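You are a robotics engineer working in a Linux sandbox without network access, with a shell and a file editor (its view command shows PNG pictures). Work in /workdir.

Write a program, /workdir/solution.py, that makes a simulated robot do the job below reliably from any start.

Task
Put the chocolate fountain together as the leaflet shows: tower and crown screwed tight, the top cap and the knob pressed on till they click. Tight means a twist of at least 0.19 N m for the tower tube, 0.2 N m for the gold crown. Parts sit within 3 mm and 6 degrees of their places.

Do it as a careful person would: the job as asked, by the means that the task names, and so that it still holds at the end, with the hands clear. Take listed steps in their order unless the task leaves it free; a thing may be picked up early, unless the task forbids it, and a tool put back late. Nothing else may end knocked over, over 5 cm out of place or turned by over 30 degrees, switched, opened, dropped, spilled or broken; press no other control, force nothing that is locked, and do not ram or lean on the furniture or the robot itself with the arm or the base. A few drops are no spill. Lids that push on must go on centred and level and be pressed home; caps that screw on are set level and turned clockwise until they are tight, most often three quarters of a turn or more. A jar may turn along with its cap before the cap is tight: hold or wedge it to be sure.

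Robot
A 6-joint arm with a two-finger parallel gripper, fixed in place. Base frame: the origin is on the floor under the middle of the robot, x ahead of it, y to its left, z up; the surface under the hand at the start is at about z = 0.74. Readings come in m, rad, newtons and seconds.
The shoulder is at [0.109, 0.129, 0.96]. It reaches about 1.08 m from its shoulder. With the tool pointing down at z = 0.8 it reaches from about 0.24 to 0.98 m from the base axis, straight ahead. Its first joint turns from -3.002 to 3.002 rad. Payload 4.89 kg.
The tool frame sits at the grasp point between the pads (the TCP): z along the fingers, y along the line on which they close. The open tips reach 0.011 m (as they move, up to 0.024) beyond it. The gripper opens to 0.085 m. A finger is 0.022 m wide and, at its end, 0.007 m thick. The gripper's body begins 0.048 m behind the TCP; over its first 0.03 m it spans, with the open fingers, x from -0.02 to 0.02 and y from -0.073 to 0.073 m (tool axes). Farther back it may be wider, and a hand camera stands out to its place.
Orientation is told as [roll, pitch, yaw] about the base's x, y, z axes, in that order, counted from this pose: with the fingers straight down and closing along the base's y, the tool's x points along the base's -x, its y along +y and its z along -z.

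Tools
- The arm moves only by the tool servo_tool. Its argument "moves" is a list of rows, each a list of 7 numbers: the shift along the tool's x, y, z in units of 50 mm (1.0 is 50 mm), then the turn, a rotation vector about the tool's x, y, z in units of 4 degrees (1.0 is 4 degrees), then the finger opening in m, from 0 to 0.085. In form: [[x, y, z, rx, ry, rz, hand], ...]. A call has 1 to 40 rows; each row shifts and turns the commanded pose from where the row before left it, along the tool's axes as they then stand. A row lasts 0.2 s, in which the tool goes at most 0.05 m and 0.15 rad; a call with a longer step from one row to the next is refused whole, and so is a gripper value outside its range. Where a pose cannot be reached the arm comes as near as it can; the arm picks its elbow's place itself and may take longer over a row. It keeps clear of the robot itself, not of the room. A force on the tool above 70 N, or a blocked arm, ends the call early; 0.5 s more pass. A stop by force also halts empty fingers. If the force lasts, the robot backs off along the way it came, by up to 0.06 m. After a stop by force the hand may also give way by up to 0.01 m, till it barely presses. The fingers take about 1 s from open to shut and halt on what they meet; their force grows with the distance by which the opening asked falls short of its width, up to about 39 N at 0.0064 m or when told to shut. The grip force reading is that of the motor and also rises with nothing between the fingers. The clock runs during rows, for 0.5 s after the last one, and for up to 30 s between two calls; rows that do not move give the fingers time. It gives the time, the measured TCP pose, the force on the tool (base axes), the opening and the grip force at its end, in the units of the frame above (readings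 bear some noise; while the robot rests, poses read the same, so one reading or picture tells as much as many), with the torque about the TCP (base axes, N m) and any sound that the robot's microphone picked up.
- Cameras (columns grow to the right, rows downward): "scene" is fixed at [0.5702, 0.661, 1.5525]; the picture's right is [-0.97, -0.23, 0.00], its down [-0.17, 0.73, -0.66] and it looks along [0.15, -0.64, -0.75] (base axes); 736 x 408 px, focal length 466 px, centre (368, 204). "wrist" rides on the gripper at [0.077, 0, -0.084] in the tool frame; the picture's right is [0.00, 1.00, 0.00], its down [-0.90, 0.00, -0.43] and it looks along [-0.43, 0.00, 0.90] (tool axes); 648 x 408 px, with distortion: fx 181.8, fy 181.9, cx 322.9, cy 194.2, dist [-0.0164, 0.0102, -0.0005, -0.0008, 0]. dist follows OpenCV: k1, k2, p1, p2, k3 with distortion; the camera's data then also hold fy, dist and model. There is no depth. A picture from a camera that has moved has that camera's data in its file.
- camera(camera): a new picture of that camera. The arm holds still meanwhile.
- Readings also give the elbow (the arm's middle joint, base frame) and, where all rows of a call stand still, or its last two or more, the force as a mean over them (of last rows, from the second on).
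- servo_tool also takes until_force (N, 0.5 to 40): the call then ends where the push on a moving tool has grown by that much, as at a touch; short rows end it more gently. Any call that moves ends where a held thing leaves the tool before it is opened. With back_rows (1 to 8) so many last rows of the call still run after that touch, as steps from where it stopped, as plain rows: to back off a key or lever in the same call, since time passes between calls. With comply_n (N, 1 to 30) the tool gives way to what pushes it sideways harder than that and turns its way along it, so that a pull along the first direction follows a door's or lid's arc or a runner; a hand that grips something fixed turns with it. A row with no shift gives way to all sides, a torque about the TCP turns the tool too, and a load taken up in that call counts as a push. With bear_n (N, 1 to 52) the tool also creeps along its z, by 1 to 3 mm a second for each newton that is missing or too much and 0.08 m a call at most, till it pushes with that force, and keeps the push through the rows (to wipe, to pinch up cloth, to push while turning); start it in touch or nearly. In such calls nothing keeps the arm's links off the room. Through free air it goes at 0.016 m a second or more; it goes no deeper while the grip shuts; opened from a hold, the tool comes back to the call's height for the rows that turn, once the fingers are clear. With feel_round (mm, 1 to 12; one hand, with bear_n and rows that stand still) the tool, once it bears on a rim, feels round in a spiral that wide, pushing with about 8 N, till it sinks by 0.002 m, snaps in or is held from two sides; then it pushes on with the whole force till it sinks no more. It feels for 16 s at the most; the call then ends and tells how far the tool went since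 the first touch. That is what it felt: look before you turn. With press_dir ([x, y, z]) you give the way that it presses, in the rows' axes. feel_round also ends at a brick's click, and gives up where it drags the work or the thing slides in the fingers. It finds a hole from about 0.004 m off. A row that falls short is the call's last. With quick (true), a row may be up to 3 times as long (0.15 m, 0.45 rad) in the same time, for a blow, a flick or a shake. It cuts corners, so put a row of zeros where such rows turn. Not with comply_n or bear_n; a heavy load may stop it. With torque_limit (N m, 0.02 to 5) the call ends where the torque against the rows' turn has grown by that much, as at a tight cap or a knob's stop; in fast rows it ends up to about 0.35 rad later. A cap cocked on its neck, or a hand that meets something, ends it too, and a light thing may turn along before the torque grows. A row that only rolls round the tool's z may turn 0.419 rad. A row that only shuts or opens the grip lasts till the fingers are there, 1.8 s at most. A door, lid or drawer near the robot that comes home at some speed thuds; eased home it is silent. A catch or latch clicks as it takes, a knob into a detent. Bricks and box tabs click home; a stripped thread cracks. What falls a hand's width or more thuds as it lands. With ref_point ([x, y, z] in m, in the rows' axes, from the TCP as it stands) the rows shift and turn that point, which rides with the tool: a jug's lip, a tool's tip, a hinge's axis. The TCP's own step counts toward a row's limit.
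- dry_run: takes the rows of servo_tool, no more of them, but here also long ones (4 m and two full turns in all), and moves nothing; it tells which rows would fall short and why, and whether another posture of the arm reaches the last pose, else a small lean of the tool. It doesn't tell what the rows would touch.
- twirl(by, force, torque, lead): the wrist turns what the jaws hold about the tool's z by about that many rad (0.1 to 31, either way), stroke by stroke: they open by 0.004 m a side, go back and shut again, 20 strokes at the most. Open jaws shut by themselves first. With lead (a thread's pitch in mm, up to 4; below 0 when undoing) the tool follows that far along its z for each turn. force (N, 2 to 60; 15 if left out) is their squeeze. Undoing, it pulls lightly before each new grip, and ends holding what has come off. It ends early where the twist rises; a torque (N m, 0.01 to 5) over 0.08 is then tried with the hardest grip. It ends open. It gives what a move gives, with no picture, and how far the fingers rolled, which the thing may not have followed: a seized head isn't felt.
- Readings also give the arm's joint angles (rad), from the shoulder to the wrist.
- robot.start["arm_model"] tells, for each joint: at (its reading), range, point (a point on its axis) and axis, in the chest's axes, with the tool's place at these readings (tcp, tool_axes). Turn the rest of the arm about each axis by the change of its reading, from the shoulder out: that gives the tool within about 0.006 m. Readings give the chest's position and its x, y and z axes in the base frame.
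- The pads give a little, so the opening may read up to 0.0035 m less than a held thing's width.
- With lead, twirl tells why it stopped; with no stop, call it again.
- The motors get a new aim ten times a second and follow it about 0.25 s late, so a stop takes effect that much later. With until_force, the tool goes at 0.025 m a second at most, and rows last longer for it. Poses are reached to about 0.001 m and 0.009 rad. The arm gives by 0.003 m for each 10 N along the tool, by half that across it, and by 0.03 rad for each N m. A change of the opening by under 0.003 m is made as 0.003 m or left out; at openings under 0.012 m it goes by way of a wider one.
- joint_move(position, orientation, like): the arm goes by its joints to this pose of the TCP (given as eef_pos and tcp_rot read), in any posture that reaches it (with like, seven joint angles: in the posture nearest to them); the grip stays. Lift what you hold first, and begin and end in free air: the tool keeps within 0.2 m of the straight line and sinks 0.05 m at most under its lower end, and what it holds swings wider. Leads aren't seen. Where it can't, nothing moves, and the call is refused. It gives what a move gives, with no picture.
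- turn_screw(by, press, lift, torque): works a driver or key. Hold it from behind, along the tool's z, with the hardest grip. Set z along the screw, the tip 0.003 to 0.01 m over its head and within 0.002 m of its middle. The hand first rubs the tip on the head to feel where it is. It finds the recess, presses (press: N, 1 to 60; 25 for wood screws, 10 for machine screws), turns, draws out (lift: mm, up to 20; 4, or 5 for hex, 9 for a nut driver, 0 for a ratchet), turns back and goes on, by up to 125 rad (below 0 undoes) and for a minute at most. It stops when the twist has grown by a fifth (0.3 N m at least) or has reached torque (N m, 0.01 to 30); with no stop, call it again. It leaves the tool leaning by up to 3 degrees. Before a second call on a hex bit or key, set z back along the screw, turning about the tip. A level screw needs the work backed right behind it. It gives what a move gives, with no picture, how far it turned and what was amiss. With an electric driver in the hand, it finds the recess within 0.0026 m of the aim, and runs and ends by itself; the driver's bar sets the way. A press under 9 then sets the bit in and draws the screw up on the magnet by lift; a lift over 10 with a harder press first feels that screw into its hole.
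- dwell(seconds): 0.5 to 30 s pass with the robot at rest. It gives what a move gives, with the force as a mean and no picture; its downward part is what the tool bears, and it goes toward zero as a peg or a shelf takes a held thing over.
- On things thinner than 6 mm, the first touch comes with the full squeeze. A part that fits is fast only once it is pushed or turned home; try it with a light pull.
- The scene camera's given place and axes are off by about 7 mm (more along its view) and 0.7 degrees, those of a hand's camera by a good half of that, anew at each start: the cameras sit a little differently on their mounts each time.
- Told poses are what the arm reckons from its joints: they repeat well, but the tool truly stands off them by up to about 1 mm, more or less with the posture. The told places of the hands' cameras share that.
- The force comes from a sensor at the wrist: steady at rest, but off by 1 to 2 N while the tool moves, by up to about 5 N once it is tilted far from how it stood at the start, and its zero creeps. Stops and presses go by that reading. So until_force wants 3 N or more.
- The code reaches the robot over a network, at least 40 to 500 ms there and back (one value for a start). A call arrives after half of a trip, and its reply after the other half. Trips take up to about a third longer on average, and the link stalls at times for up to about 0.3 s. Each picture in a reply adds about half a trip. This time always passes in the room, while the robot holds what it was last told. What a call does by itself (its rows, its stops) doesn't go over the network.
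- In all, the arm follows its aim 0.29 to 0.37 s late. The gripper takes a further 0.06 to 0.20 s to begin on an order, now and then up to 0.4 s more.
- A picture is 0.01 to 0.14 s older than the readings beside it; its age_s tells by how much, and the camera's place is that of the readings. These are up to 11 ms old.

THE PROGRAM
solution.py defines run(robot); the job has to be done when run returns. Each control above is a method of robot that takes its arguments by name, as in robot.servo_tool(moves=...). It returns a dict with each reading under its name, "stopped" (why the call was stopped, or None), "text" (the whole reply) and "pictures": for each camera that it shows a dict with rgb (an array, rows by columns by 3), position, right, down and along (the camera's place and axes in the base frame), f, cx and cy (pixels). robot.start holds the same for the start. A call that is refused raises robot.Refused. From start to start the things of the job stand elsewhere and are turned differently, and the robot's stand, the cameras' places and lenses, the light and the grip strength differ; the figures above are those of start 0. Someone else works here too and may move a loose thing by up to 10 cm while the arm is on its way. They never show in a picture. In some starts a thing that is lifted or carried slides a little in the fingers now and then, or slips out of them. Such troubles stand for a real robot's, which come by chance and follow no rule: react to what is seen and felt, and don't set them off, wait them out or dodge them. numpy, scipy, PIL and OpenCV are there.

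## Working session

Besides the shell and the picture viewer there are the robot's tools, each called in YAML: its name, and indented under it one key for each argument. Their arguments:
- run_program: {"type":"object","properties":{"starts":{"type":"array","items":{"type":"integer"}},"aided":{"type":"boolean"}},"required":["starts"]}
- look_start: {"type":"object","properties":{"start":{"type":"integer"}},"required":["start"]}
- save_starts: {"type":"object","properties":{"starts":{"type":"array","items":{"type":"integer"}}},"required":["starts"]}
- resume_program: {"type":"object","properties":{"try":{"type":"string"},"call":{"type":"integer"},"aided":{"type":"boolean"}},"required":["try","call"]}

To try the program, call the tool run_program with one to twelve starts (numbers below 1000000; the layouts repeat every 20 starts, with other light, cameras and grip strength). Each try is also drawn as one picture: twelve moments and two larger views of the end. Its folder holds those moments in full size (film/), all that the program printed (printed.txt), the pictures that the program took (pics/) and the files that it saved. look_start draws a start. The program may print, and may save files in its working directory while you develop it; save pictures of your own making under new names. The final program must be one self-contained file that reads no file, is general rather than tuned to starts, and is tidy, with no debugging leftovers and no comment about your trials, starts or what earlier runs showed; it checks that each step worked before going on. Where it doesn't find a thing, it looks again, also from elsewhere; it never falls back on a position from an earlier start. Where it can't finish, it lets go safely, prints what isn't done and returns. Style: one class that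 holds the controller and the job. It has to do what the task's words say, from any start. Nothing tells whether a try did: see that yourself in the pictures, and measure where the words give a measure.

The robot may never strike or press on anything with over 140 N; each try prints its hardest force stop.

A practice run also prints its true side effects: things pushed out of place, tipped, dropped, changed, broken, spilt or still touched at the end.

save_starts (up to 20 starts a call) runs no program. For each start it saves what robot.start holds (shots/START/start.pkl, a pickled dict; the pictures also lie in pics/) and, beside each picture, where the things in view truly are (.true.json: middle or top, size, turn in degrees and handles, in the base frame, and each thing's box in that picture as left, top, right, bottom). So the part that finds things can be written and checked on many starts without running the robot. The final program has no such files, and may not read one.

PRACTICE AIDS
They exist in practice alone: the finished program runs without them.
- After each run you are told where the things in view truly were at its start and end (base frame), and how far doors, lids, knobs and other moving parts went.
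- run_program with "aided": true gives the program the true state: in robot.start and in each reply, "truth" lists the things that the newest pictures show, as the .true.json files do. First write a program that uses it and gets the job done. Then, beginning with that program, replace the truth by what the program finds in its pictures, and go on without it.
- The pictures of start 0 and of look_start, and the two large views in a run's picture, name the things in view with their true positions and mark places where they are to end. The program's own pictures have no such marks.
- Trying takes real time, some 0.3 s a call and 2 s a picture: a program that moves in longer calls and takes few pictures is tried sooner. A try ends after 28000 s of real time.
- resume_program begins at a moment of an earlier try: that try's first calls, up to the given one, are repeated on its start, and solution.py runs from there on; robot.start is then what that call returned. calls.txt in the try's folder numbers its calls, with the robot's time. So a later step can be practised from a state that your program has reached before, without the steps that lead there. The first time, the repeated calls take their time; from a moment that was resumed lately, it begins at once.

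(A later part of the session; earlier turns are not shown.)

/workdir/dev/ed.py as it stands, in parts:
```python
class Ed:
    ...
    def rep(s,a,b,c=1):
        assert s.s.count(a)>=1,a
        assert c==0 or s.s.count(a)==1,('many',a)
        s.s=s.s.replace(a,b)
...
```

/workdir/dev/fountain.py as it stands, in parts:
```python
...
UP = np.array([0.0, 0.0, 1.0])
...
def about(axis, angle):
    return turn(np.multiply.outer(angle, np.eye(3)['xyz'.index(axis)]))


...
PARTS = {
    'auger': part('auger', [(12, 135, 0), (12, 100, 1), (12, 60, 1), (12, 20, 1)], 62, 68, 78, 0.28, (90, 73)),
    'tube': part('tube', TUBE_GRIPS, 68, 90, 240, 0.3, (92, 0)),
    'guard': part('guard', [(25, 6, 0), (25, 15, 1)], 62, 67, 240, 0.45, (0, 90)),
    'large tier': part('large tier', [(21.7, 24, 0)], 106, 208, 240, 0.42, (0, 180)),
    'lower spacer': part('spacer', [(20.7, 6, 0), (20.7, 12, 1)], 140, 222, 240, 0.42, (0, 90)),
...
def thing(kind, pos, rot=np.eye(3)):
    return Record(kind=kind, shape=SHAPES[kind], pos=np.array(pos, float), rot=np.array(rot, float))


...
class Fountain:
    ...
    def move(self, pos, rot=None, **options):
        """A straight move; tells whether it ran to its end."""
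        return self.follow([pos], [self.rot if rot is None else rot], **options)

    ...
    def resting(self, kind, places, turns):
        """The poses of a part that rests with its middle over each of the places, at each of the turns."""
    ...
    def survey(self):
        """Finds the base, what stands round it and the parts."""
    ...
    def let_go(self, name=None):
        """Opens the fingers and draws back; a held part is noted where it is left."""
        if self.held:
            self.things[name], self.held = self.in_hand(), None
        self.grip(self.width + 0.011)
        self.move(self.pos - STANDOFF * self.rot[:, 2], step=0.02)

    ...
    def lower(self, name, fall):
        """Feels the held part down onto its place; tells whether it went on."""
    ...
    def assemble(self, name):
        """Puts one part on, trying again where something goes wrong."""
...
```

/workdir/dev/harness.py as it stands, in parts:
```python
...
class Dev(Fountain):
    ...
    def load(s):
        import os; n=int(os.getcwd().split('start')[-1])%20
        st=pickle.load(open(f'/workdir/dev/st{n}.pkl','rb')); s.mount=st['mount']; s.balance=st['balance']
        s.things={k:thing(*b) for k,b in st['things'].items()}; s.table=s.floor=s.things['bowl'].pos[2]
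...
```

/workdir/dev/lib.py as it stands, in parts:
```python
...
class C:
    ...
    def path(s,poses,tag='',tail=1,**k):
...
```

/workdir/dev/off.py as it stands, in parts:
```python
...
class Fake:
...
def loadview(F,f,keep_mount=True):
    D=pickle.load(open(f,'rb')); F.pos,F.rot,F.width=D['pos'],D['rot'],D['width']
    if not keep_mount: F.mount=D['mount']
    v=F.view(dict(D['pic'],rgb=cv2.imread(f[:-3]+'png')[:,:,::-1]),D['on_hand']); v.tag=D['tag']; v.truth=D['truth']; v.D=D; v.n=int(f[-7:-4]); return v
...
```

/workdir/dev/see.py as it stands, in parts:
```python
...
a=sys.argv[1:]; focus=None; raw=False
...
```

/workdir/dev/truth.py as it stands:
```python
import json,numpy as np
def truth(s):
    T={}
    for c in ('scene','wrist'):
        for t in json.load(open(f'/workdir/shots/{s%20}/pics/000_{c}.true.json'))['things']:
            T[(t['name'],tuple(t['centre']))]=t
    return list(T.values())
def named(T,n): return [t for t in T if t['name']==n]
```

```bash
cd /workdir && sed -n 762,774p dev/fountain.py; ls runs/026_start15; cat runs/026_start15/printed.txt; tail -5 runs/026_start15/calls.txt; echo; cat runs/026_start0/log.txt | tail -40; free -g; nproc; ls /tmp/t*.py | head -50
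```

```text
        It looks at about that slant from the vertical if it can, and from another side than the
        earlier views did. liked is the tool's preferred turn. The things in skip may be in the line of sight.
        """
        rot = about('z', np.arange(0, 360, 15) * DEG)[:, None] @ DOWNWARD @ about('y', np.array([0, 15, 30, 45, 60, -20]) * DEG)
        rot = np.vstack([rot.reshape(-1, 3, 3), self.rot[None]] + ([] if liked is None else [liked[None]]))
        rays = np.array([(-np.tan(e * DEG), np.tan(s * DEG), 1) for e in (12, 24) for s in (0, -22, 22)])
        rays = np.vstack([unit(rays) * size for size in (1, 1.2, 1.5)])
        rot, rays = np.repeat(rot, len(rays), 0), np.tile(rays, (len(rot), 1))
        back = -np.einsum('nij,nj->ni', rot, rays) * span
        q = self.inverse(target + back - rot @ LENS, rot)
        cost = np.square(np.maximum(np.abs(angle_between(back, UP) - slant) - (0.1 if slant else 0.3), 0) / 0.35) + 4 * (np.linalg.norm(rays, axis=1) - 1)
        cost += 0.5 * np.abs(rays[:, 1]) + np.abs(q - self.joints) @ [0.5, 0.5, 0.5, 0.5, 0.5, 0.4]
        if liked is not None:
calls.txt
film
film.png
log.txt
pics
printed.txt
solution.py
v000.pkl
v000.png
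v001.pkl
v001.png
v002.pkl
v002.png
v003.pkl
v003.png
v004.pkl
v004.png
v005.pkl
v005.png
v006.pkl
v006.png
v007.pkl
v007.png
v008.pkl
v008.png
v009.pkl
v009.png
v010.pkl
v010.png
v011.pkl
v011.png
v012.pkl
v012.png
v013.pkl
v013.png
22 27.8 s camera
23 30.0 s servo_tool
24 30.0 s camera
25 31.9 s servo_tool
26 32.0 s camera

 247 confirm 0.42 at -1, high 0.16 at 166
 256 LARGE TIER v30 inspect S0.66 trust 1.57 err [0.2 0.1 0.2] tilt 6.1/6
 259 standoff 0.74 of 0.66
 270 picked lean 30 w 0.0439 fall 0 c0.6 slack 0
 274 kept 0.63 err [-0.6  0.1  0.2] tilt 0.5/0 slid 0.63 x0.99 err [-0.6  0.1  0.2] tilt 0.5/0
 274 bowl 0.22 n 140 moved [-1.4  0.4  0.3]
 288 confirm 0.38 at 1, high 0.28 at 5
 292 LOWER SPACER v35 inspect S0.35 trust 0.01 err [-51.6 -27.9   0.5] tilt 115.1/0
 296 LOWER SPACER v37 inspect S0.10 trust 0.11 err [-28.8 -29.6  10.7] tilt 30.5/0
 301 LOWER SPACER v39 inspect S0.82 trust 1.96 err [-0.3  0.   0.1] tilt 0.2/0
 305 standoff 0.75 of 0.82
 314 picked lean 30 w 0.0420 fall 0 c0.8 slack 0
 317 kept 0.55 err [-0.2  0.4  0.6] tilt 1.1/0 slid 0.33 x0.90 err [-3.1 -4.3 -2.2] tilt 5.1/0
 317 bowl 0.66 n 144 moved [-1.  0. -1.]
 328 confirm 0.39 at 1, high 0.38 at 4
 333 MIDDLE TIER v44 inspect S0.64 trust 1.52 err [ 0.7  0.2 -0.5] tilt 7.2/7
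 336 standoff 0.57 of 0.64
 346 picked lean 15 w 0.0437 fall 0 c0.5 slack 0
 350 kept 0.64 err [-0.8 -0.2  0. ] tilt 1.0/0 slid 0.65 x1.00 err [-0.6 -0.1  0.4] tilt 0.8/0
 350 bowl 0.47 n 160 moved [-0.9  0.7 -0.7]
 364 confirm 0.35 at 0, high 0.16 at 4
 370 UPPER SPACER v49 inspect S0.77 trust 1.84 err [ 0.3  0.  -0.3] tilt 17.0/18
 374 standoff 0.57 of 0.77
 384 picked lean 7 w 0.0413 fall 0 c0.4 slack 0
 388 kept 0.63 err [ 0.4 -0.8 -0.4] tilt 0.4/2 slid 0.64 x1.00 err [ 0.4 -0.8 -0.4] tilt 0.5/2
 388 bowl 0.71 n 168 moved [-0.7 -0.1 -0.3]
 400 confirm 0.40 at 3, high 0.33 at 4
 405 SMALL TIER v54 inspect S0.76 trust 1.80 err [0.3 0.3 0.4] tilt 0.3/0
 409 standoff 0.70 of 0.76
 420 picked lean 0 w 0.0439 fall 0 c0.3 slack 0
 424 kept 0.62 err [-0.2 -0.3  0.6] tilt 2.1/1 slid 0.63 x0.98 err [-0.2 -0.5  0.4] tilt 2.8/1
 424 bowl 0.39 n 194 moved [-1.3 -0.4 -0.3]
 435 confirm 0.53 at 1, high 0.38 at 6
 440 CROWN v59 inspect S0.80 trust 1.83 err [ 0.  -0.2 -0.2] tilt 0.6/0
 445 standoff 0.76 of 0.80
 456 picked lean 0 w 0.0499 fall 0 c0.2 slack 0
 458 > carry crown p[0.755, -0.1976, 0.9386] F[0.1, -1.0, 0.0] w0.0076 ['stopped in row 5: the held thing left the tool; the commanded pose is now the measured one']
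 458 SLIPPED crown at [ -47. -150.  180.]
 464 CROWN v62 inspect S0.27 trust 0.06 err [-51.   20.9   5. ] tilt 59.3/159
 469 CROWN v64 inspect S0.77 trust 1.83 err [-0.5  0.   0.9] tilt 160.3/159
               total        used        free      shared  buff/cache   available
Mem:               3           0           3           0           0           3
Swap:              0           0           0
2
/tmp/t1.py
/tmp/t10.py
/tmp/t11.py
/tmp/t12.py
/tmp/t13.py
/tmp/t14.py
/tmp/t15.py
/tmp/t16.py
/tmp/t17.py
/tmp/t18.py
/tmp/t19.py
/tmp/t2.py
/tmp/t20.py
/tmp/t21.py
/tmp/t22.py
/tmp/t23.py
/tmp/t24.py
/tmp/t3.py
/tmp/t30.py
/tmp/t31.py
/tmp/t32.py
/tmp/t33.py
/tmp/t34.py
/tmp/t35.py
/tmp/t36.py
/tmp/t37.py
/tmp/t38.py
/tmp/t39.py
/tmp/t4.py
/tmp/t5.py
/tmp/t6.py
/tmp/t7.py
/tmp/t8.py
/tmp/t9.py
/tmp/tab.py
```

```bash
cd /workdir && cat dev/off.py; cat dev/see.py; cat dev/ed.py; cat /tmp/t14.py
```

```text
import sys,pickle,time; sys.path.insert(0,'/workdir/dev')
from fountain import *
import fountain
from truth import *
class Fake:
    def __init__(s,st): s.start=pickle.load(open(f'/workdir/shots/{st%20}/start.pkl','rb'))
def true_axis(s):
    b=named(truth(s),'fountain base')[0]; y=np.radians(b['yaw']+90)
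    return np.array([b['centre'][0]+0.03*np.cos(y),b['centre'][1]+0.03*np.sin(y),0.74]),y
def draw(F,seen,bodies,k=2,box=None,col=(0,0,255),mask=False):
    im=np.clip(seen.rgb[:,:,::-1],0,255).astype('u1').copy()
    if mask: im[seen.free==0]=im[seen.free==0]//2+np.array([60,0,0],'u1')
    x0,y0,x1,y1=box or (0,0,im.shape[1],im.shape[0])
    im=cv2.warpAffine(im,np.array([[k,0,-k*x0],[0,k,-k*y0]],float),(int((x1-x0)*k),int((y1-y0)*k)),flags=cv2.INTER_CUBIC)
    for b in bodies:
        P,T=F.outline(b,seen); px,vis=F.project(seen,P)
        for q in px[vis]: cv2.circle(im,(int((q.real-x0)*k*16),int((q.imag-y0)*k*16)),14,col,-1,cv2.LINE_AA,4)
    return im
def crop(F,seen,b,size=None,out=240,others=(),show=True):
    c=b.pos+b.rot@b.shape.middle; px=F.project(seen,c[None])[0][0]
    if size is None: size=2.6*b.shape.reach*seen.lens[0,0]/max(((c-F.eye(seen)[0])@F.eye(seen)[1])[2],0.03)
    return cv2.resize(draw(F,seen,[b,*others] if show else [],out/size,(px.real-size/2,px.imag-size/2,px.real+size/2,px.imag+size/2)),(out,out))
def sheet(ims,cols,out='/tmp/v/a.png'):
    ims=list(ims)
    while len(ims)%cols: ims.append(ims[0]*0)
    cv2.imwrite(out,np.vstack([np.hstack(ims[i:i+cols]) for i in range(0,len(ims),cols)]))
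def label(im,t): cv2.putText(im,str(t),(3,13),0,0.45,(0,0,0),3); cv2.putText(im,str(t),(3,13),0,0.45,(0,255,0),1); return im
import glob,os
KIND={'auger':'auger','tower tube':'tube','pierced guard ring':'guard','large fountain tier':'large tier','middle fountain tier':'middle tier','small fountain tier':'small tier','black spacer':'spacer','gold crown':'crown','white top cap':'cap','red knob':'knob'}
def rundir(s,pre='01[456]'): return sorted(glob.glob(f'/workdir/runs/{pre}_start{s}'))[-1]
def loadview(F,f,keep_mount=True):
    D=pickle.load(open(f,'rb')); F.pos,F.rot,F.width=D['pos'],D['rot'],D['width']
    if not keep_mount: F.mount=D['mount']
    v=F.view(dict(D['pic'],rgb=cv2.imread(f[:-3]+'png')[:,:,::-1]),D['on_hand']); v.tag=D['tag']; v.truth=D['truth']; v.D=D; v.n=int(f[-7:-4]); return v
def loadrun(F,d,tags=None):
    out=[]
    for f in sorted(glob.glob(d+'/v*.pkl')):
        if tags is None or pickle.load(open(f,'rb'))['tag'].split()[0] in tags: out.append(loadview(F,f))
    return out
def yawof(b): return np.degrees(np.arctan2(b.rot[1,0],b.rot[0,0]))
def wrap(a): return (a+180)%360-180
def setup(s,tags=('scene','cal','over')):
    F=Fountain(Fake(s)); st=pickle.load(open(f'/tmp/st{s}.pkl','rb')); F.mount=st['mount']; F.balance=st['balance']
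    F.things={k:thing(*b) for k,b in st['things'].items()}
    return F,loadrun(F,rundir(s),tags)
def closeviews(s,V):
    G={}
    for v in V:
        if v.tag.startswith('close'): G.setdefault(v.tag,[]).append(v)
    for tag,W in G.items():
        w=tag.split(); k=' '.join(w[1:-2]); xy=np.array(w[-2:],float)
        t=[t for t in truth(s) if KIND.get(t['name'])==k and np.allclose(t['centre'][:2],xy,atol=1e-3)][0]
        now=[u for u in W[-1].truth if u['name']==t['name'] and np.allclose(u['centre'],t['centre'],atol=2e-3)]
        if now: yield k,t,W
def rhmap(F,b,views,rs,hs):
    a=np.arange(48)*np.pi/24; R,H=np.meshgrid(rs,hs)
    P=np.stack([R[...,None]*np.cos(a),R[...,None]*np.sin(a),H[...,None]+0*a],-1)*MM@b.rot.T+b.pos; T=np.c_[-np.sin(a),np.cos(a),0*a]@b.rot.T
    out=0
    for v in views:
        px,vis,n=F.project(v,P,T+0*P); px=px.reshape(-1,48); n=n.reshape(-1,48)*0.5
        g=lambda p:cv2.remap(v.rgb,p.real.astype('f4'),p.imag.astype('f4'),cv2.INTER_CUBIC)
        d=np.linalg.norm(g(px+n)-g(px-n),axis=2); out=out+(np.sqrt(d)*vis.reshape(-1,48)).mean(1).reshape(R.shape)
    return out
def cached(s,F=None):
    F=F or Fountain(Fake(s)); st=pickle.load(open(f'/workdir/dev/st{s}.pkl','rb')); F.mount=st['mount']; F.balance=st['balance']
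    F.things={k:thing(*b) for k,b in st['things'].items()}; F.table=F.floor=F.things['bowl'].pos[2]
    return F
# see.py RUN n1 n2 ... [-c kind] : saved views with believed things drawn
import sys; sys.path.insert(0,'/workdir/dev')
from off import *
a=sys.argv[1:]; focus=None; raw=False
if '-r' in a: a.remove('-r'); raw=True
if '-c' in a: i=a.index('-c'); focus=a[i+1]; del a[i:i+2]
ims=[]
for w in a:
    if 'start' in w: d='/workdir/runs/'+w; F=Fountain(Fake(int(w.split('start')[1]))); continue
    v=loadview(F,d+'/v%03d.pkl'%int(w),False); B={k:thing(*b) for k,b in v.D['things'].items()}
    if v.D['held']: k,p,R=v.D['held']; B['held']=thing(k,F.pos+F.rot@p,F.rot@R)
    if focus: b=B.get(focus,B.get('held')); ims.append(label(crop(F,v,b,size=max(3.5*b.shape.reach*182/np.linalg.norm(middle(b)-F.eye(v)[0]),60),out=300,show=not raw),w+' '+v.tag))
    else: ims.append(label(draw(F,v,[] if raw else [b for k,b in B.items()],1),w+' '+v.tag))
sheet(ims,min(len(ims),5 if focus else 2))
class Ed:
    def __init__(s,p='/workdir/dev/fountain.py'): s.p=p; s.s=open(p).read()
    def rep(s,a,b,c=1):
        assert s.s.count(a)>=1,a
        assert c==0 or s.s.count(a)==1,('many',a)
        s.s=s.s.replace(a,b)
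    def between(s,a,b,new):
        i=s.s.index(a); j=s.s.index(b,i+1) if b else len(s.s)
        s.s=s.s[:i]+new+s.s[j:]
    def __enter__(s): return s
    def __exit__(s,t,*a):
        if t is None: open(s.p,'w').write(s.s)
import sys; sys.path.insert(0,'/workdir/dev')
from off import *
for s in map(int,sys.argv[1:]):
    F=cached(s); t=time.time(); out=''
    for n,sp in PARTS.items():
        try:
            P=F.plans(n); p=P[0]; out+=' %s %d/%.0f/%.0f c%.1f'%(n[:3],round(p.hold.lean/DEG),(p.opening-p.hold.width)*1e3,p.fall*1e3,p.cost)+(' n%d'%len(P) if len(P)<20 else '')+(' PARK' if p.parks else '')+(' SLACK%g'%F.slack if F.slack else '')+(' lift%s'%(p.lift*1e3).round() if p.lift[2]<0.049 else '')
        except Unfinished: out+=' %s NONE'%n[:3]
        F.slack=0; F.things[n]=thing(sp.kind,F.seat(n)-SINK.get(n,0)*UP); F.done.append(n)
        if n=='guard' and s!=11: break
    print(s,out,round(time.time()-t),flush=True)
```

```bash
cd /workdir && cat > /tmp/t40.py <<'EOF'
import sys,resource; sys.path.insert(0,'/workdir/dev')
from off import *
run=sys.argv[1]; s=int(run.split('start')[1])
class R(Fountain):
    def note(s,t): print(t)
F=R(Fake(s)); d='/workdir/runs/'+run
files=sorted(glob.glob(d+'/v*.pkl'))[:14]
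D=pickle.load(open(files[-1],'rb'))
V=[loadview(F,f) for f in files]
F.mount=D['mount']; F.balance=D['balance']; F.things={k:thing(*b) for k,b in D['things'].items()}
F.find_base=lambda: V[1:6]
F.overview=lambda: V[6:]
o=F.search
def search(*a,**k):
    t=time.time(); r=o(*a,**k); print(a[0],round(time.time()-t,1),len(r),resource.getrusage(resource.RUSAGE_SELF).ru_maxrss//1024,flush=True); return r
F.search=search
t=time.time(); F.survey(); print(time.time()-t)
EOF
python3 /tmp/t40.py 026_start15
```

```text
auger 8.0 5 723
tube 9.0 5 918
guard 0.8 4 918
large tier 0.9 4 918
lower spacer 1.0 4 918
middle tier 0.9 4 918
upper spacer 1.0 4 918
small tier 0.9 4 918
crown 1.0 4 918
cap 0.9 4 918
knob 1.0 4 918
upper spacer 1.0 4 918
small tier 0.9 4 918
small tier 0.9 4 918
30.713878393173218
```

```bash
cd /workdir && python3 dev/see.py 026_start0 62 63 64 -c crown && cp /tmp/v/a.png /tmp/v/b.png && python3 dev/see.py 026_start0 63 64
```

```text
(no output)
```

```bash
dmesg 2>/dev/null | tail -5; cat /sys/fs/cgroup/memory.max /sys/fs/cgroup/memory.events /sys/fs/cgroup/memory.peak 2>/dev/null; df -h /workdir /tmp | cat; du -sh /workdir/runs
```

```text
Filesystem      Size  Used Avail Use% Mounted on
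/dev/vda        252G  5.0G   77G   7% /
/dev/vda        252G  5.0G   77G   7% /
3.5G	/workdir/runs
```

View /tmp/v/a.png

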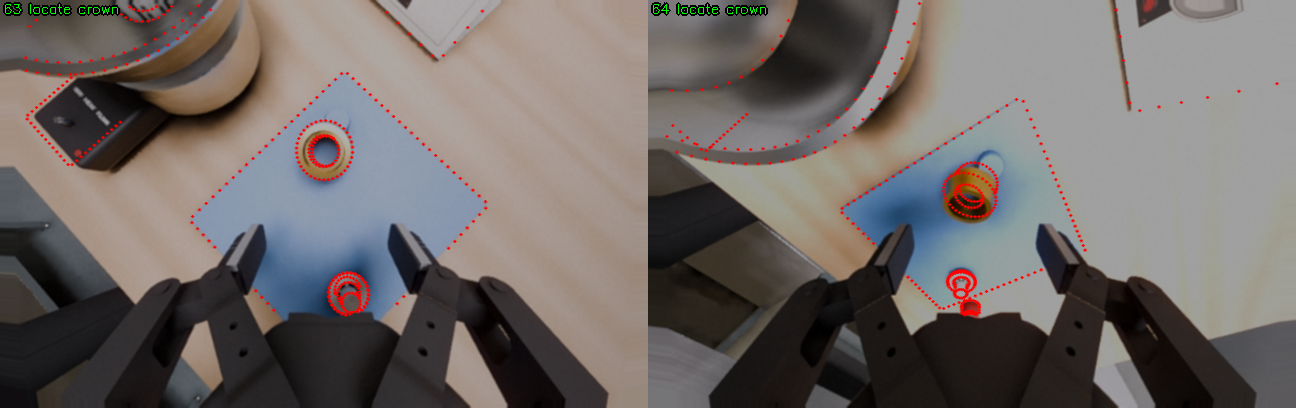

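View /tmp/v/b.png

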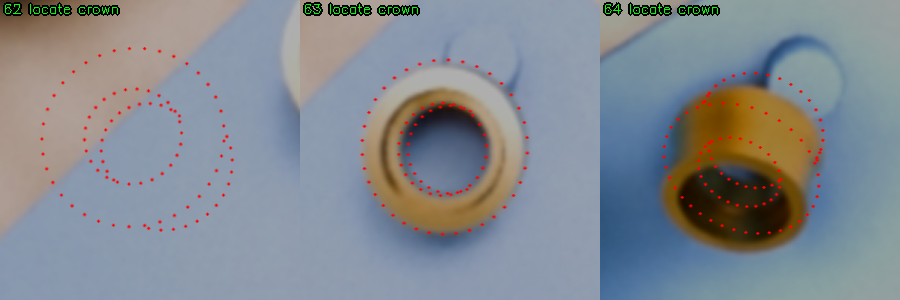

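```bash
cd /workdir && PYTHONPATH=dev python3 - <<'EOF'
from ed import Ed
with Ed() as e:
    e.rep("""        pos, rot = self.resting(kind, places, about('z', yaws) @ about('y', tilt))
""","""        turns = about('z', yaws) @ about('y', tilt)
        batches = [self.resting(kind, some, turns) for some in np.array_split(places, len(places) * len(turns) // 4000 + 1)]
        pos, rot = map(np.concatenate, zip(*batches))
""")
    e.rep("""            self.survey()
            for name in PARTS:
                self.assemble(name)
        except (Unfinished, self.robot.Refused) as reason:
            print(f'Stopped: {reason}. Not done: ' + ', '.join(name for name in PARTS if name not in self.done) + '.')
        self.slack = 0.0
""","""            self.survey()
            for name in PARTS:
                self.assemble(name)
        except (Unfinished, self.robot.Refused) as reason:
            print(f'Stopped: {reason}. Not done: ' + ', '.join(name for name in PARTS if name not in self.done) + '.')
            if self.held:
                self.set_down(self.held.kind)
        self.slack = 0.0
""")
    e.rep("""        self.move(self.pos + (self.table - self.pos[2]) * UP, step=0.02, until_force=5)
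        self.let_go(name)
""","""        self.set_down(name)

    def set_down(self, name):
        \"\"\"Lowers the held part till it touches and leaves it there.\"\"\"
        self.move(self.pos + (self.table - self.pos[2]) * UP, step=0.02, until_force=5)
        self.let_go(name)
""")
EOF
cat > dev/build.py <<'EOF'
import re,sys
out=[]
for l in open('/workdir/dev/fountain.py'):
    t=l.strip()
    if t.startswith('self.note(') or re.match(r'if .*: self\.note\(',t) or t in('self.plan = plan',"self.tag = 'box'") or t.endswith('#dev'): continue
    out.append(l)
s=''.join(out); assert 'self.note' not in s and 'self.err' not in s
compile(s,'solution.py','exec'); open('/workdir/solution.py','w').write(s); print(len(out),'lines; longest',max(map(len,out)))
EOF
cp solution.py dev/stub.py; cat dev/stub.py; python3 /tmp/t40.py 026_start15 | sed -n '1,2p;$p'; python3 dev/build.py
```

```text
import sys; sys.path.insert(0,'/workdir/dev')
from harness import run
auger 9.1 5 378
tube 10.7 5 378
34.52887439727783
1496 lines; longest 155
```

run_program:
  starts: [21]

```text
start 21: the program ran to its end; ended at 741 s after 339 calls; force stops 0; side effects: none; picture: runs/027_start21/film.png
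truly, at the start (base frame, m): fountain base middle [0.37, -0.643, 0.789], turned -131.0 degrees; auger middle [0.55, -0.589, 0.837], turned -139.0 degrees; pierced guard ring middle [0.506, -0.547, 0.761], turned -68.0 degrees; large fountain tier middle [0.726, -0.502, 0.762], turned -55.0 degrees; black spacer middle [0.578, -0.437, 0.759], turned -70.0 degrees; middle fountain tier middle [0.228, -0.887, 0.765], turned -135.0 degrees; black spacer middle [0.212, -0.688, 0.758], turned 49.0 degrees; small fountain tier middle [0.551, -0.334, 0.762], turned -167.0 degrees; tower tube middle [0.308, -0.823, 0.834], turned -135.0 degrees; gold crown middle [0.257, -0.772, 0.761], turned -135.0 degrees; white top cap middle [0.167, -0.819, 0.761], turned 149.0 degrees; red knob middle [0.09, -0.863, 0.749], turned 136.0 degrees; blue peg board middle [0.222, -0.824, 0.752], turned -135.0 degrees
truly, at the end (base frame, m): fountain base middle [0.37, -0.643, 0.789], turned -131.0 degrees; large fountain tier middle [0.393, -0.663, 0.863], turned -80.0 degrees; middle fountain tier middle [0.392, -0.663, 0.905], turned -132.0 degrees; small fountain tier middle [0.392, -0.663, 0.947], turned 172.0 degrees; gold crown middle [0.392, -0.663, 0.977], turned 50.0 degrees; white top cap middle [0.392, -0.663, 0.997], turned 169.0 degrees; red knob middle [0.295, -0.579, 0.78], turned -166.0 degrees; blue tier board middle [0.568, -0.495, 0.751], turned -139.0 degrees; blue peg board middle [0.222, -0.824, 0.752], turned -135.0 degrees
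```

```bash
cd /workdir && cp dev/stub.py solution.py && rm -rf runs/00[2-9]_* runs/01[0-3]_* runs/017_* runs/018_*
```

```text
(no output)
```

run_program:
  starts: [45,50,52,53,54,55,56,57,58]
  aided: true

```text
start 45: the program ran to its end; ended at 651 s after 341 calls; force stops 0; side effects: none; picture: runs/028_start45/film.png
truly, at the start (base frame, m): fountain base middle [0.474, -0.615, 0.789], turned -135.0 degrees; auger middle [0.661, -0.563, 0.837], turned -137.0 degrees; pierced guard ring middle [0.612, -0.51, 0.761], turned -137.0 degrees; large fountain tier middle [0.787, -0.432, 0.765], turned -50.0 degrees; black spacer middle [0.51, -0.44, 0.756], turned -84.0 degrees; middle fountain tier middle [0.338, -0.899, 0.764], turned 129.0 degrees; black spacer middle [0.314, -0.646, 0.756], turned 19.0 degrees; small fountain tier middle [0.639, -0.349, 0.765], turned 104.0 degrees; tower tube middle [0.415, -0.788, 0.834], turned -135.0 degrees; gold crown middle [0.364, -0.737, 0.761], turned -135.0 degrees; white top cap middle [0.176, -0.796, 0.757], turned 152.0 degrees; red knob middle [0.258, -0.796, 0.757], turned -168.0 degrees
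truly, at the end (base frame, m): fountain base middle [0.474, -0.615, 0.789], turned -135.0 degrees; auger middle [0.495, -0.637, 0.891], turned -135.0 degrees; large fountain tier middle [0.495, -0.636, 0.863], turned -71.0 degrees; middle fountain tier middle [0.495, -0.637, 0.905], turned 142.0 degrees; small fountain tier middle [0.495, -0.637, 0.947], turned 80.0 degrees; gold crown middle [0.495, -0.636, 0.977], turned 52.0 degrees; white top cap middle [0.495, -0.636, 0.997], turned -175.0 degrees; red knob middle [0.405, -0.546, 0.78], turned 161.0 degrees; blue peg board middle [0.328, -0.789, 0.752], turned -135.0 degrees; fountain leaflet middle [0.662, -0.844, 0.873], turned -134.0 degrees
done 11 t 650.6

start 50: the program ran to its end; ended at 620 s after 337 calls; force stops 0; side effects: none; picture: runs/028_start50/film.png
truly, at the start (base frame, m): fountain base middle [0.62, 0.343, 0.789], turned -43.0 degrees; auger middle [0.6, 0.544, 0.837], turned -43.0 degrees; pierced guard ring middle [0.551, 0.491, 0.761], turned -43.0 degrees; large fountain tier middle [0.447, 0.692, 0.763], turned -100.0 degrees; black spacer middle [0.497, 0.435, 0.759], turned 146.0 degrees; middle fountain tier middle [0.897, 0.211, 0.765], turned -177.0 degrees; black spacer middle [0.724, 0.209, 0.759], turned -45.0 degrees; small fountain tier middle [0.423, 0.508, 0.765], turned 51.0 degrees; tower tube middle [0.823, 0.308, 0.834], turned -45.0 degrees; gold crown middle [0.772, 0.257, 0.761], turned -45.0 degrees; white top cap middle [0.766, 0.144, 0.761], turned -19.0 degrees; red knob middle [0.837, 0.074, 0.753], turned -26.0 degrees; blue tier board middle [0.505, 0.552, 0.751], turned -43.0 degrees
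truly, at the end (base frame, m): fountain base middle [0.62, 0.343, 0.789], turned -43.0 degrees; large fountain tier middle [0.64, 0.365, 0.863], turned -137.0 degrees; middle fountain tier middle [0.64, 0.364, 0.905], turned -162.0 degrees; small fountain tier middle [0.64, 0.365, 0.947], turned 29.0 degrees; gold crown middle [0.64, 0.364, 0.977], turned 137.0 degrees; white top cap middle [0.64, 0.364, 0.997], turned -27.0 degrees; red knob middle [0.552, 0.271, 0.78], turned -1.0 degrees; blue tier board middle [0.505, 0.552, 0.751], turned -43.0 degrees
done 11 t 619.9

start 52: the program ran to its end; ended at 629 s after 344 calls; force stops 0; side effects: none; picture: runs/028_start52/film.png
truly, at the start (base frame, m): fountain base middle [0.743, -0.085, 0.789], turned -92.0 degrees; auger middle [0.849, 0.093, 0.837], turned -85.0 degrees; pierced guard ring middle [0.778, 0.088, 0.761], turned -85.0 degrees; large fountain tier middle [0.854, 0.3, 0.762], turned 107.0 degrees; black spacer middle [0.706, 0.121, 0.759], turned 87.0 degrees; middle fountain tier middle [0.838, -0.364, 0.765], turned -91.0 degrees; black spacer middle [0.67, -0.428, 0.755], turned 43.0 degrees; small fountain tier middle [0.708, 0.221, 0.765], turned -47.0 degrees; tower tube middle [0.852, -0.263, 0.834], turned -91.0 degrees; gold crown middle [0.916, -0.242, 0.758], turned -12.0 degrees; white top cap middle [0.731, -0.327, 0.761], turned -91.0 degrees; red knob middle [0.864, -0.452, 0.749], turned -1.0 degrees; blue tier board middle [0.784, 0.163, 0.751], turned -85.0 degrees; blue peg board middle [0.791, -0.323, 0.752], turned -91.0 degrees
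truly, at the end (base frame, m): fountain base middle [0.743, -0.085, 0.789], turned -92.0 degrees; pierced guard ring middle [0.773, -0.087, 0.815], turned -103.0 degrees; large fountain tier middle [0.773, -0.087, 0.863], turned 75.0 degrees; middle fountain tier middle [0.773, -0.085, 0.905], turned -78.0 degrees; small fountain tier middle [0.773, -0.086, 0.947], turned -71.0 degrees; gold crown middle [0.772, -0.086, 0.977], turned 166.0 degrees; white top cap middle [0.772, -0.086, 0.997], turned -69.0 degrees; red knob middle [0.645, -0.083, 0.78], turned 35.0 degrees; blue tier board middle [0.784, 0.163, 0.751], turned -85.0 degrees
done 11 t 628.7

start 53: the program ran to its end; ended at 595 s after 336 calls; force stops 0; side effects: none; picture: runs/028_start53/film.png
truly, at the start (base frame, m): fountain base middle [0.422, -0.693, 0.789], turned -137.0 degrees; auger middle [0.574, -0.629, 0.837], turned -135.0 degrees; pierced guard ring middle [0.539, -0.532, 0.761], turned 107.0 degrees; large fountain tier middle [0.716, -0.496, 0.763], turned -168.0 degrees; black spacer middle [0.451, -0.511, 0.759], turned 152.0 degrees; middle fountain tier middle [0.254, -0.968, 0.764], turned 172.0 degrees; black spacer middle [0.248, -0.722, 0.757], turned -111.0 degrees; small fountain tier middle [0.55, -0.375, 0.762], turned 135.0 degrees; tower tube middle [0.344, -0.858, 0.834], turned -135.0 degrees; gold crown middle [0.293, -0.807, 0.761], turned -135.0 degrees; white top cap middle [0.197, -0.826, 0.761], turned 48.0 degrees; red knob middle [0.125, -0.846, 0.757], turned 53.0 degrees
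truly, at the end (base frame, m): fountain base middle [0.422, -0.693, 0.789], turned -137.0 degrees; auger middle [0.442, -0.715, 0.891], turned -137.0 degrees; large fountain tier middle [0.442, -0.716, 0.863], turned 166.0 degrees; middle fountain tier middle [0.442, -0.715, 0.905], turned -177.0 degrees; small fountain tier middle [0.441, -0.715, 0.947], turned 108.0 degrees; gold crown middle [0.442, -0.715, 0.977], turned 48.0 degrees; white top cap middle [0.442, -0.715, 0.997], turned 68.0 degrees; red knob middle [0.355, -0.621, 0.78], turned 81.0 degrees; blue peg board middle [0.258, -0.86, 0.752], turned -135.0 degrees; fountain leaflet middle [0.6, -0.935, 0.873], turned -143.0 degrees; blue tier board middle [0.584, -0.533, 0.751], turned -135.0 degrees
done 11 t 595.1

start 54: the program ran to its end; ended at 727 s after 363 calls; force stops 0; side effects: none; picture: runs/028_start54/film.png
truly, at the start (base frame, m): fountain base middle [0.491, -0.639, 0.789], turned -132.0 degrees; auger middle [0.676, -0.541, 0.837], turned -134.0 degrees; pierced guard ring middle [0.612, -0.505, 0.761], turned 35.0 degrees; large fountain tier middle [0.76, -0.454, 0.765], turned -56.0 degrees; black spacer middle [0.549, -0.393, 0.756], turned -115.0 degrees; middle fountain tier middle [0.288, -0.924, 0.763], turned -8.0 degrees; black spacer middle [0.291, -0.663, 0.756], turned -117.0 degrees; small fountain tier middle [0.679, -0.321, 0.765], turned 172.0 degrees; tower tube middle [0.24, -0.712, 0.765], turned 152.0 degrees; gold crown middle [0.37, -0.74, 0.761], turned -137.0 degrees; white top cap middle [0.331, -0.797, 0.761], turned -172.0 degrees; red knob middle [0.257, -0.806, 0.757], turned -50.0 degrees
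truly, at the end (base frame, m): fountain base middle [0.491, -0.639, 0.789], turned -132.0 degrees; large fountain tier middle [0.514, -0.659, 0.863], turned -87.0 degrees; middle fountain tier middle [0.514, -0.659, 0.905], turned 8.0 degrees; small fountain tier middle [0.513, -0.659, 0.947], turned 143.0 degrees; gold crown middle [0.514, -0.658, 0.977], turned 45.0 degrees; white top cap middle [0.514, -0.658, 0.997], turned -153.0 degrees; red knob middle [0.418, -0.573, 0.78], turned -37.0 degrees; blue peg board middle [0.333, -0.791, 0.752], turned -137.0 degrees
done 11 t 727.0

start 55: the program ran to its end; ended at 678 s after 333 calls; force stops 0; side effects: none; picture: runs/028_start55/film.png
truly, at the start (base frame, m): fountain base middle [0.46, -0.656, 0.789], turned -134.0 degrees; auger middle [0.631, -0.592, 0.837], turned -130.0 degrees; pierced guard ring middle [0.576, -0.545, 0.761], turned -130.0 degrees; large fountain tier middle [0.696, -0.496, 0.765], turned -130.0 degrees; black spacer middle [0.51, -0.447, 0.758], turned 58.0 degrees; middle fountain tier middle [0.256, -0.955, 0.763], turned 118.0 degrees; black spacer middle [0.302, -0.702, 0.759], turned 7.0 degrees; small fountain tier middle [0.58, -0.359, 0.764], turned 100.0 degrees; tower tube middle [0.421, -0.857, 0.765], turned -116.0 degrees; gold crown middle [0.328, -0.772, 0.761], turned -135.0 degrees; white top cap middle [0.144, -0.837, 0.754], turned -123.0 degrees; red knob middle [0.342, -0.872, 0.757], turned -81.0 degrees
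truly, at the end (base frame, m): fountain base middle [0.46, -0.656, 0.789], turned -134.0 degrees; pierced guard ring middle [0.481, -0.678, 0.815], turned -137.0 degrees; large fountain tier middle [0.481, -0.677, 0.863], turned -130.0 degrees; middle fountain tier middle [0.482, -0.677, 0.905], turned 142.0 degrees; small fountain tier middle [0.481, -0.677, 0.947], turned 79.0 degrees; gold crown middle [0.481, -0.677, 0.977], turned 53.0 degrees; white top cap middle [0.481, -0.677, 0.997], turned -100.0 degrees; red knob middle [0.39, -0.588, 0.78], turned -73.0 degrees; blue peg board middle [0.293, -0.824, 0.752], turned -135.0 degrees; blue tier board middle [0.634, -0.496, 0.751], turned -130.0 degrees
done 11 t 677.7

start 56: the program ran to its end; ended at 720 s after 346 calls; force stops 0; side effects: none; picture: runs/028_start56/film.png
truly, at the start (base frame, m): fountain base middle [0.742, -0.24, 0.789], turned -90.0 degrees; auger middle [0.85, -0.089, 0.837], turned -90.0 degrees; pierced guard ring middle [0.715, -0.07, 0.761], turned 20.0 degrees; large fountain tier middle [0.838, 0.026, 0.765], turned -90.0 degrees; black spacer middle [0.921, -0.105, 0.756], turned 150.0 degrees; middle fountain tier middle [0.845, -0.579, 0.765], turned 108.0 degrees; black spacer middle [0.667, -0.446, 0.756], turned 59.0 degrees; small fountain tier middle [0.665, 0.029, 0.764], turned 66.0 degrees; tower tube middle [0.699, -0.386, 0.764], turned 109.0 degrees; gold crown middle [0.778, -0.414, 0.761], turned -90.0 degrees; white top cap middle [0.727, -0.502, 0.761], turned -82.0 degrees; red knob middle [0.749, -0.53, 0.757], turned 158.0 degrees; blue tier board middle [0.79, -0.014, 0.751], turned -90.0 degrees
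truly, at the end (base frame, m): fountain base middle [0.742, -0.24, 0.789], turned -90.0 degrees; pierced guard ring middle [0.772, -0.239, 0.815], turned 5.0 degrees; large fountain tier middle [0.772, -0.24, 0.863], turned -113.0 degrees; middle fountain tier middle [0.772, -0.239, 0.905], turned 128.0 degrees; small fountain tier middle [0.772, -0.239, 0.947], turned 50.0 degrees; gold crown middle [0.772, -0.24, 0.977], turned 91.0 degrees; white top cap middle [0.772, -0.24, 0.997], turned -67.0 degrees; red knob middle [0.644, -0.24, 0.78], turned -172.0 degrees; blue peg board middle [0.79, -0.476, 0.752], turned -90.0 degrees
done 11 t 719.3

start 57: the program ran to its end; ended at 751 s after 333 calls; force stops 0; side effects: none; picture: runs/028_start57/film.png
truly, at the start (base frame, m): fountain base middle [0.433, -0.57, 0.789], turned -136.0 degrees; auger middle [0.6, -0.512, 0.837], turned -140.0 degrees; pierced guard ring middle [0.554, -0.457, 0.761], turned -140.0 degrees; large fountain tier middle [0.681, -0.429, 0.765], turned -140.0 degrees; black spacer middle [0.522, -0.395, 0.759], turned -140.0 degrees; middle fountain tier middle [0.208, -0.823, 0.764], turned 134.0 degrees; black spacer middle [0.206, -0.694, 0.759], turned 19.0 degrees; small fountain tier middle [0.614, -0.248, 0.762], turned 50.0 degrees; tower tube middle [0.422, -0.758, 0.764], turned -82.0 degrees; gold crown middle [0.328, -0.701, 0.761], turned -135.0 degrees; white top cap middle [0.354, -0.8, 0.761], turned -47.0 degrees; red knob middle [0.26, -0.894, 0.749], turned 129.0 degrees; blue peg board middle [0.293, -0.754, 0.752], turned -135.0 degrees
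truly, at the end (base frame, m): fountain base middle [0.433, -0.57, 0.789], turned -136.0 degrees; large fountain tier middle [0.454, -0.591, 0.863], turned -160.0 degrees; middle fountain tier middle [0.454, -0.591, 0.905], turned 155.0 degrees; small fountain tier middle [0.453, -0.591, 0.947], turned 20.0 degrees; gold crown middle [0.454, -0.591, 0.977], turned 50.0 degrees; white top cap middle [0.454, -0.591, 0.997], turned -32.0 degrees; red knob middle [0.365, -0.5, 0.78], turned 174.0 degrees; blue tier board middle [0.619, -0.418, 0.751], turned -140.0 degrees
done 11 t 749.9

start 58: the program ran to its end; ended at 714 s after 336 calls; force stops 0; side effects: none; picture: runs/028_start58/film.png
truly, at the start (base frame, m): fountain base middle [0.401, -0.535, 0.789], turned -134.0 degrees; auger middle [0.595, -0.476, 0.837], turned -137.0 degrees; pierced guard ring middle [0.546, -0.423, 0.761], turned -137.0 degrees; large fountain tier middle [0.671, -0.388, 0.765], turned -137.0 degrees; black spacer middle [0.511, -0.323, 0.759], turned -121.0 degrees; middle fountain tier middle [0.247, -0.831, 0.764], turned 46.0 degrees; black spacer middle [0.245, -0.618, 0.759], turned -135.0 degrees; small fountain tier middle [0.6, -0.282, 0.765], turned 137.0 degrees; tower tube middle [0.426, -0.749, 0.76], turned -15.0 degrees; gold crown middle [0.293, -0.666, 0.761], turned -135.0 degrees; white top cap middle [0.166, -0.755, 0.761], turned 136.0 degrees; red knob middle [0.127, -0.703, 0.757], turned 154.0 degrees; blue tier board middle [0.609, -0.381, 0.751], turned -137.0 degrees
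truly, at the end (base frame, m): fountain base middle [0.401, -0.535, 0.789], turned -134.0 degrees; auger middle [0.422, -0.555, 0.891], turned -134.0 degrees; large fountain tier middle [0.423, -0.555, 0.863], turned -167.0 degrees; middle fountain tier middle [0.422, -0.556, 0.905], turned 61.0 degrees; small fountain tier middle [0.422, -0.556, 0.947], turned 108.0 degrees; gold crown middle [0.422, -0.556, 0.977], turned 53.0 degrees; white top cap middle [0.422, -0.556, 0.997], turned 159.0 degrees; red knob middle [0.33, -0.467, 0.78], turned -175.0 degrees; blue peg board middle [0.258, -0.718, 0.752], turned -135.0 degrees
done 11 t 712.7
```

```bash
cd /workdir && cat > dev/scan.py <<'EOF'
import sys,re,glob
for d in sorted(sum((glob.glob('/workdir/runs/'+p+'*') for p in sys.argv[1:]),[])):
    print('==',d.split('/')[-1]); cur=''
    for l in open(d+'/log.txt'):
        l=l.rstrip(); t=l[5:]
        m=re.match(r'([A-Z ]+) v\d+ inspect S(\S+) trust (\S+) err \[(.*)\]',t)
        if m:
            cur=m[1].lower(); e=max(abs(float(x)) for x in m[4].split())
            if (float(m[3])>=1 and e>1.5) or (float(m[3])<1.2 and e<4): print(l)
            continue
        m=re.match(r'standoff (\S+) of (\S+)',t)
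        if m:
            if float(m[1])<0.5*float(m[2]): print(l,cur)
            continue
        m=re.match(r'picked lean (\S+) w \S+ fall (\S+) c(\S+)( PARKS)? slack (\S+)',t)
        if m:
            if float(m[2])>30 or float(m[3])>6 or m[4] or float(m[5]): print(l,cur)
            continue
        m=re.match(r'kept (\S+) err \[(.*?)\] tilt (\S+)/(\d+) slid (\S+) x(\S+) err \[(.*?)\] tilt (\S+)/',t)
        if m:
            slid=float(m[5])*float(m[6])>1.15*float(m[1]); e=max(abs(float(x)) for x in m[7 if slid else 2].split())
            if e>1.6 or slid or abs(float(m[8 if slid else 3])-float(m[4]))>3: print(l,cur)
            continue
        m=re.match(r'bowl (\S+) n (\d+) moved \[(.*)\]',t)
        if m:
            if int(m[2])>=60 and (float(m[1])<0.25 or max(abs(float(x)) for x in m[3].split()[:2])>2): print(l,cur)
            continue
        m=re.match(r'confirm (\S+) at (\S+), high (\S+)',t)
        if m:
            if float(m[3])>1.15*float(m[1]) or float(m[1])<0.15: print(l,cur)
            continue
        m=re.match(r'screwed True by (\S+)',t)
        if m:
            if not 4<float(m[1])<6.5: print(l,cur)
            continue
        m=re.match(r'twists \[(.*)\]',t)
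        if m:
            if not 0.26<float(m[1].split()[-1])<0.4: print(l,cur)
            continue
        m=re.match(r'pin (\S+)',t)
        if m:
            if float(m[1])<0.45: print(l)
            continue
        if t.startswith('SURVEY'):
            for p in t.split('; '):
                m=re.search(r'([a-z ]+) (\d\.\d\d) err \[(.*)\]',p)
                if m and max(abs(float(x)) for x in m[3].split())>4: print('  survey',m[1],m[2],m[3])
            continue
        if t.startswith('scene bowl') or ('heard' in t and 'snap' in t) or re.match(r'key \S+ short',t): continue
        print(l[:170])
EOF
python3 dev/scan.py 028
```

```text
== 028_start45
 105 TUBE v20 inspect S0.55 trust 1.84 err [ 2.9  1.1 -1.1] tilt 2.3/0
 124 kept 0.61 err [ 2.7  3.  -0.5] tilt 0.3/2 slid 0.15 x0.80 err [10.4 16.6 -0. ] tilt 12.7/2 tube
 136 tube short 5.2 poke [0. 0.]
 137 tube short 5.3 poke [0. 0.]
 278 bowl 0.22 n 141 moved [ 4.3  0.1 -0.2] large tier
 294 FOLLOW BASE 0.45 [ 0.2 -0.   0.1]
 347 lower spacer short 63.8 poke [0. 0.]
== 028_start50
 264 bowl 0.33 n 144 moved [-4.5  1.3  0.1] large tier
 278 FOLLOW BASE 0.46 [ 0.1  0.2 -0. ]
 345 MIDDLE TIER v43 inspect S0.73 trust 1.74 err [0.5 1.6 0.5] tilt 0.2/0
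== 028_start52
 271 bowl 0.24 n 139 moved [-1.3 -1.  -0.1] large tier
 319 lower spacer short 20.0 poke [0. 0.]
== 028_start53
 264 bowl 0.21 n 142 moved [-1.6  1.9 -0.1] large tier
 550 cap short -2.3 poke [0. 0.]
== 028_start54
 102 auger short 12.0 poke [0. 0.]
 304 bowl 0.26 n 144 moved [5.8 1.2 0.4] large tier
 322 FOLLOW BASE 0.48 [-0.1  0.1  0.1]
 675 NOT PICKED lean 7 w 0.0540 fall 0 c0.5 slack 0
== 028_start55
== 028_start56
 300 bowl 0.24 n 140 moved [ 0.1  3.2 -0. ] large tier
 319 FOLLOW BASE 0.50 [ 0.  0. -0.]
 678 pin 0.38 [-0.2 -1.4 -1.6]
== 028_start57
 247 screwed True by 6.8 tube
 326 bowl 0.27 n 140 moved [ 3.8  1.1 -0.5] large tier
 346 FOLLOW BASE 0.47 [-0. -0. -0.]
 377 LOWER SPACER v38 inspect S0.70 trust 1.68 err [ 0.9  1.5 -2.7] tilt 10.7/0
 396 kept 0.49 err [ 1.7  0.7 -2.8] tilt 0.9/10 slid 0.51 x0.96 err [1.1 0.6 1.3] tilt 2.6/10 lower spacer
 402 lower spacer short 61.2 poke [0. 0.]
 404 lower spacer short 57.0 poke [0. 0.]
 461 UPPER SPACER v48 inspect S0.66 trust 1.57 err [-1.6  0.5 -3.7] tilt 9.4/0
 480 kept 0.35 err [ 0.1 -1.9 -4.4] tilt 3.2/7 slid 0.69 x0.92 err [ 0.4 -0.9 -1. ] tilt 7.6/7 upper spacer
== 028_start58
 330 bowl 0.26 n 138 moved [-2.7  1.1 -0.1] large tier
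```

```bash
cd /workdir && tail -22 runs/028_start54/log.txt | cut -c1-200; python3 dev/see.py 028_start57 37 38 39 -c 'lower spacer' && cp /tmp/v/a.png /tmp/v/b.png; python3 dev/see.py 028_start57 47 48 49 -c 'upper spacer'; python3 -c "
import cv2,numpy as np
cv2.imwrite('/tmp/v/a.png',np.vstack([cv2.imread('/tmp/v/b.png'),cv2.imread('/tmp/v/a.png')]))"
```

```text
 611 screwed True by 5.3
 613 confirm 0.64 at -1, high 0.24 at 10
 619 CAP v63 inspect S0.69 trust 1.81 err [-0.2 -0.5  0.2] tilt 0.7/0
 622 standoff 0.64 of 0.69
 633 picked lean 0 w 0.0159 fall 0 c0.2 slack 0
 637 kept 0.50 err [ 0.2 -0.3 -0.5] tilt 0.9/1 slid 0.38 x0.98 err [ 0.3 -0.2  0.5] tilt 5.8/1
 637 bowl 0.72 n 188 moved [ 0.3 -0.2  0.5]
 644 > carry cap p[0.5137, -0.6584, 1.0208] F[-0.8, 0.7, 2.1] w0.0159 ['heard: snap', 'stopped in row 8: the force on the tool changed by as much as was asked; the commanded pose now lies on the ro']
 649 confirm 0.72 at 1, high 0.42 at 4
 655 pin 0.57 [ 0.5  0.4 -1.5]
 660 KNOB v70 inspect S0.85 trust 2.23 err [-0.2 -0.2  0.6] tilt 0.3/0
 664 standoff 0.81 of 0.85
 675 NOT PICKED lean 7 w 0.0540 fall 0 c0.5 slack 0
 681 pin 0.61 [ 0.3 -0.4 -1.7]
 687 KNOB v75 inspect S0.12 trust 0.00 err [-61.3   7.3   7.3] tilt 29.2/0
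 692 KNOB v77 inspect S0.85 trust 2.23 err [ 0.1 -0.5  0.2] tilt 0.4/0
 697 standoff 0.81 of 0.85
 708 picked lean 7 w 0.0267 fall 0 c0.6 slack 0
 712 kept 0.60 err [-0.2  0.3  0. ] tilt 0.5/0 slid 0.60 x1.00 err [0.  0.3 0.4] tilt 0.8/0
 712 bowl 0.65 n 82 moved [-0.3  0.   0.4]
 718 > carry knob p[0.416, -0.5732, 0.8007] F[-1.3, 1.7, -1.8] w0.0267 ['heard: snap', 'stopped in row 7: the force on the tool changed by as much as was asked; the commanded pose now lies on the ro']
 724 confirm 0.79 at -1, high 0.36 at 4
```

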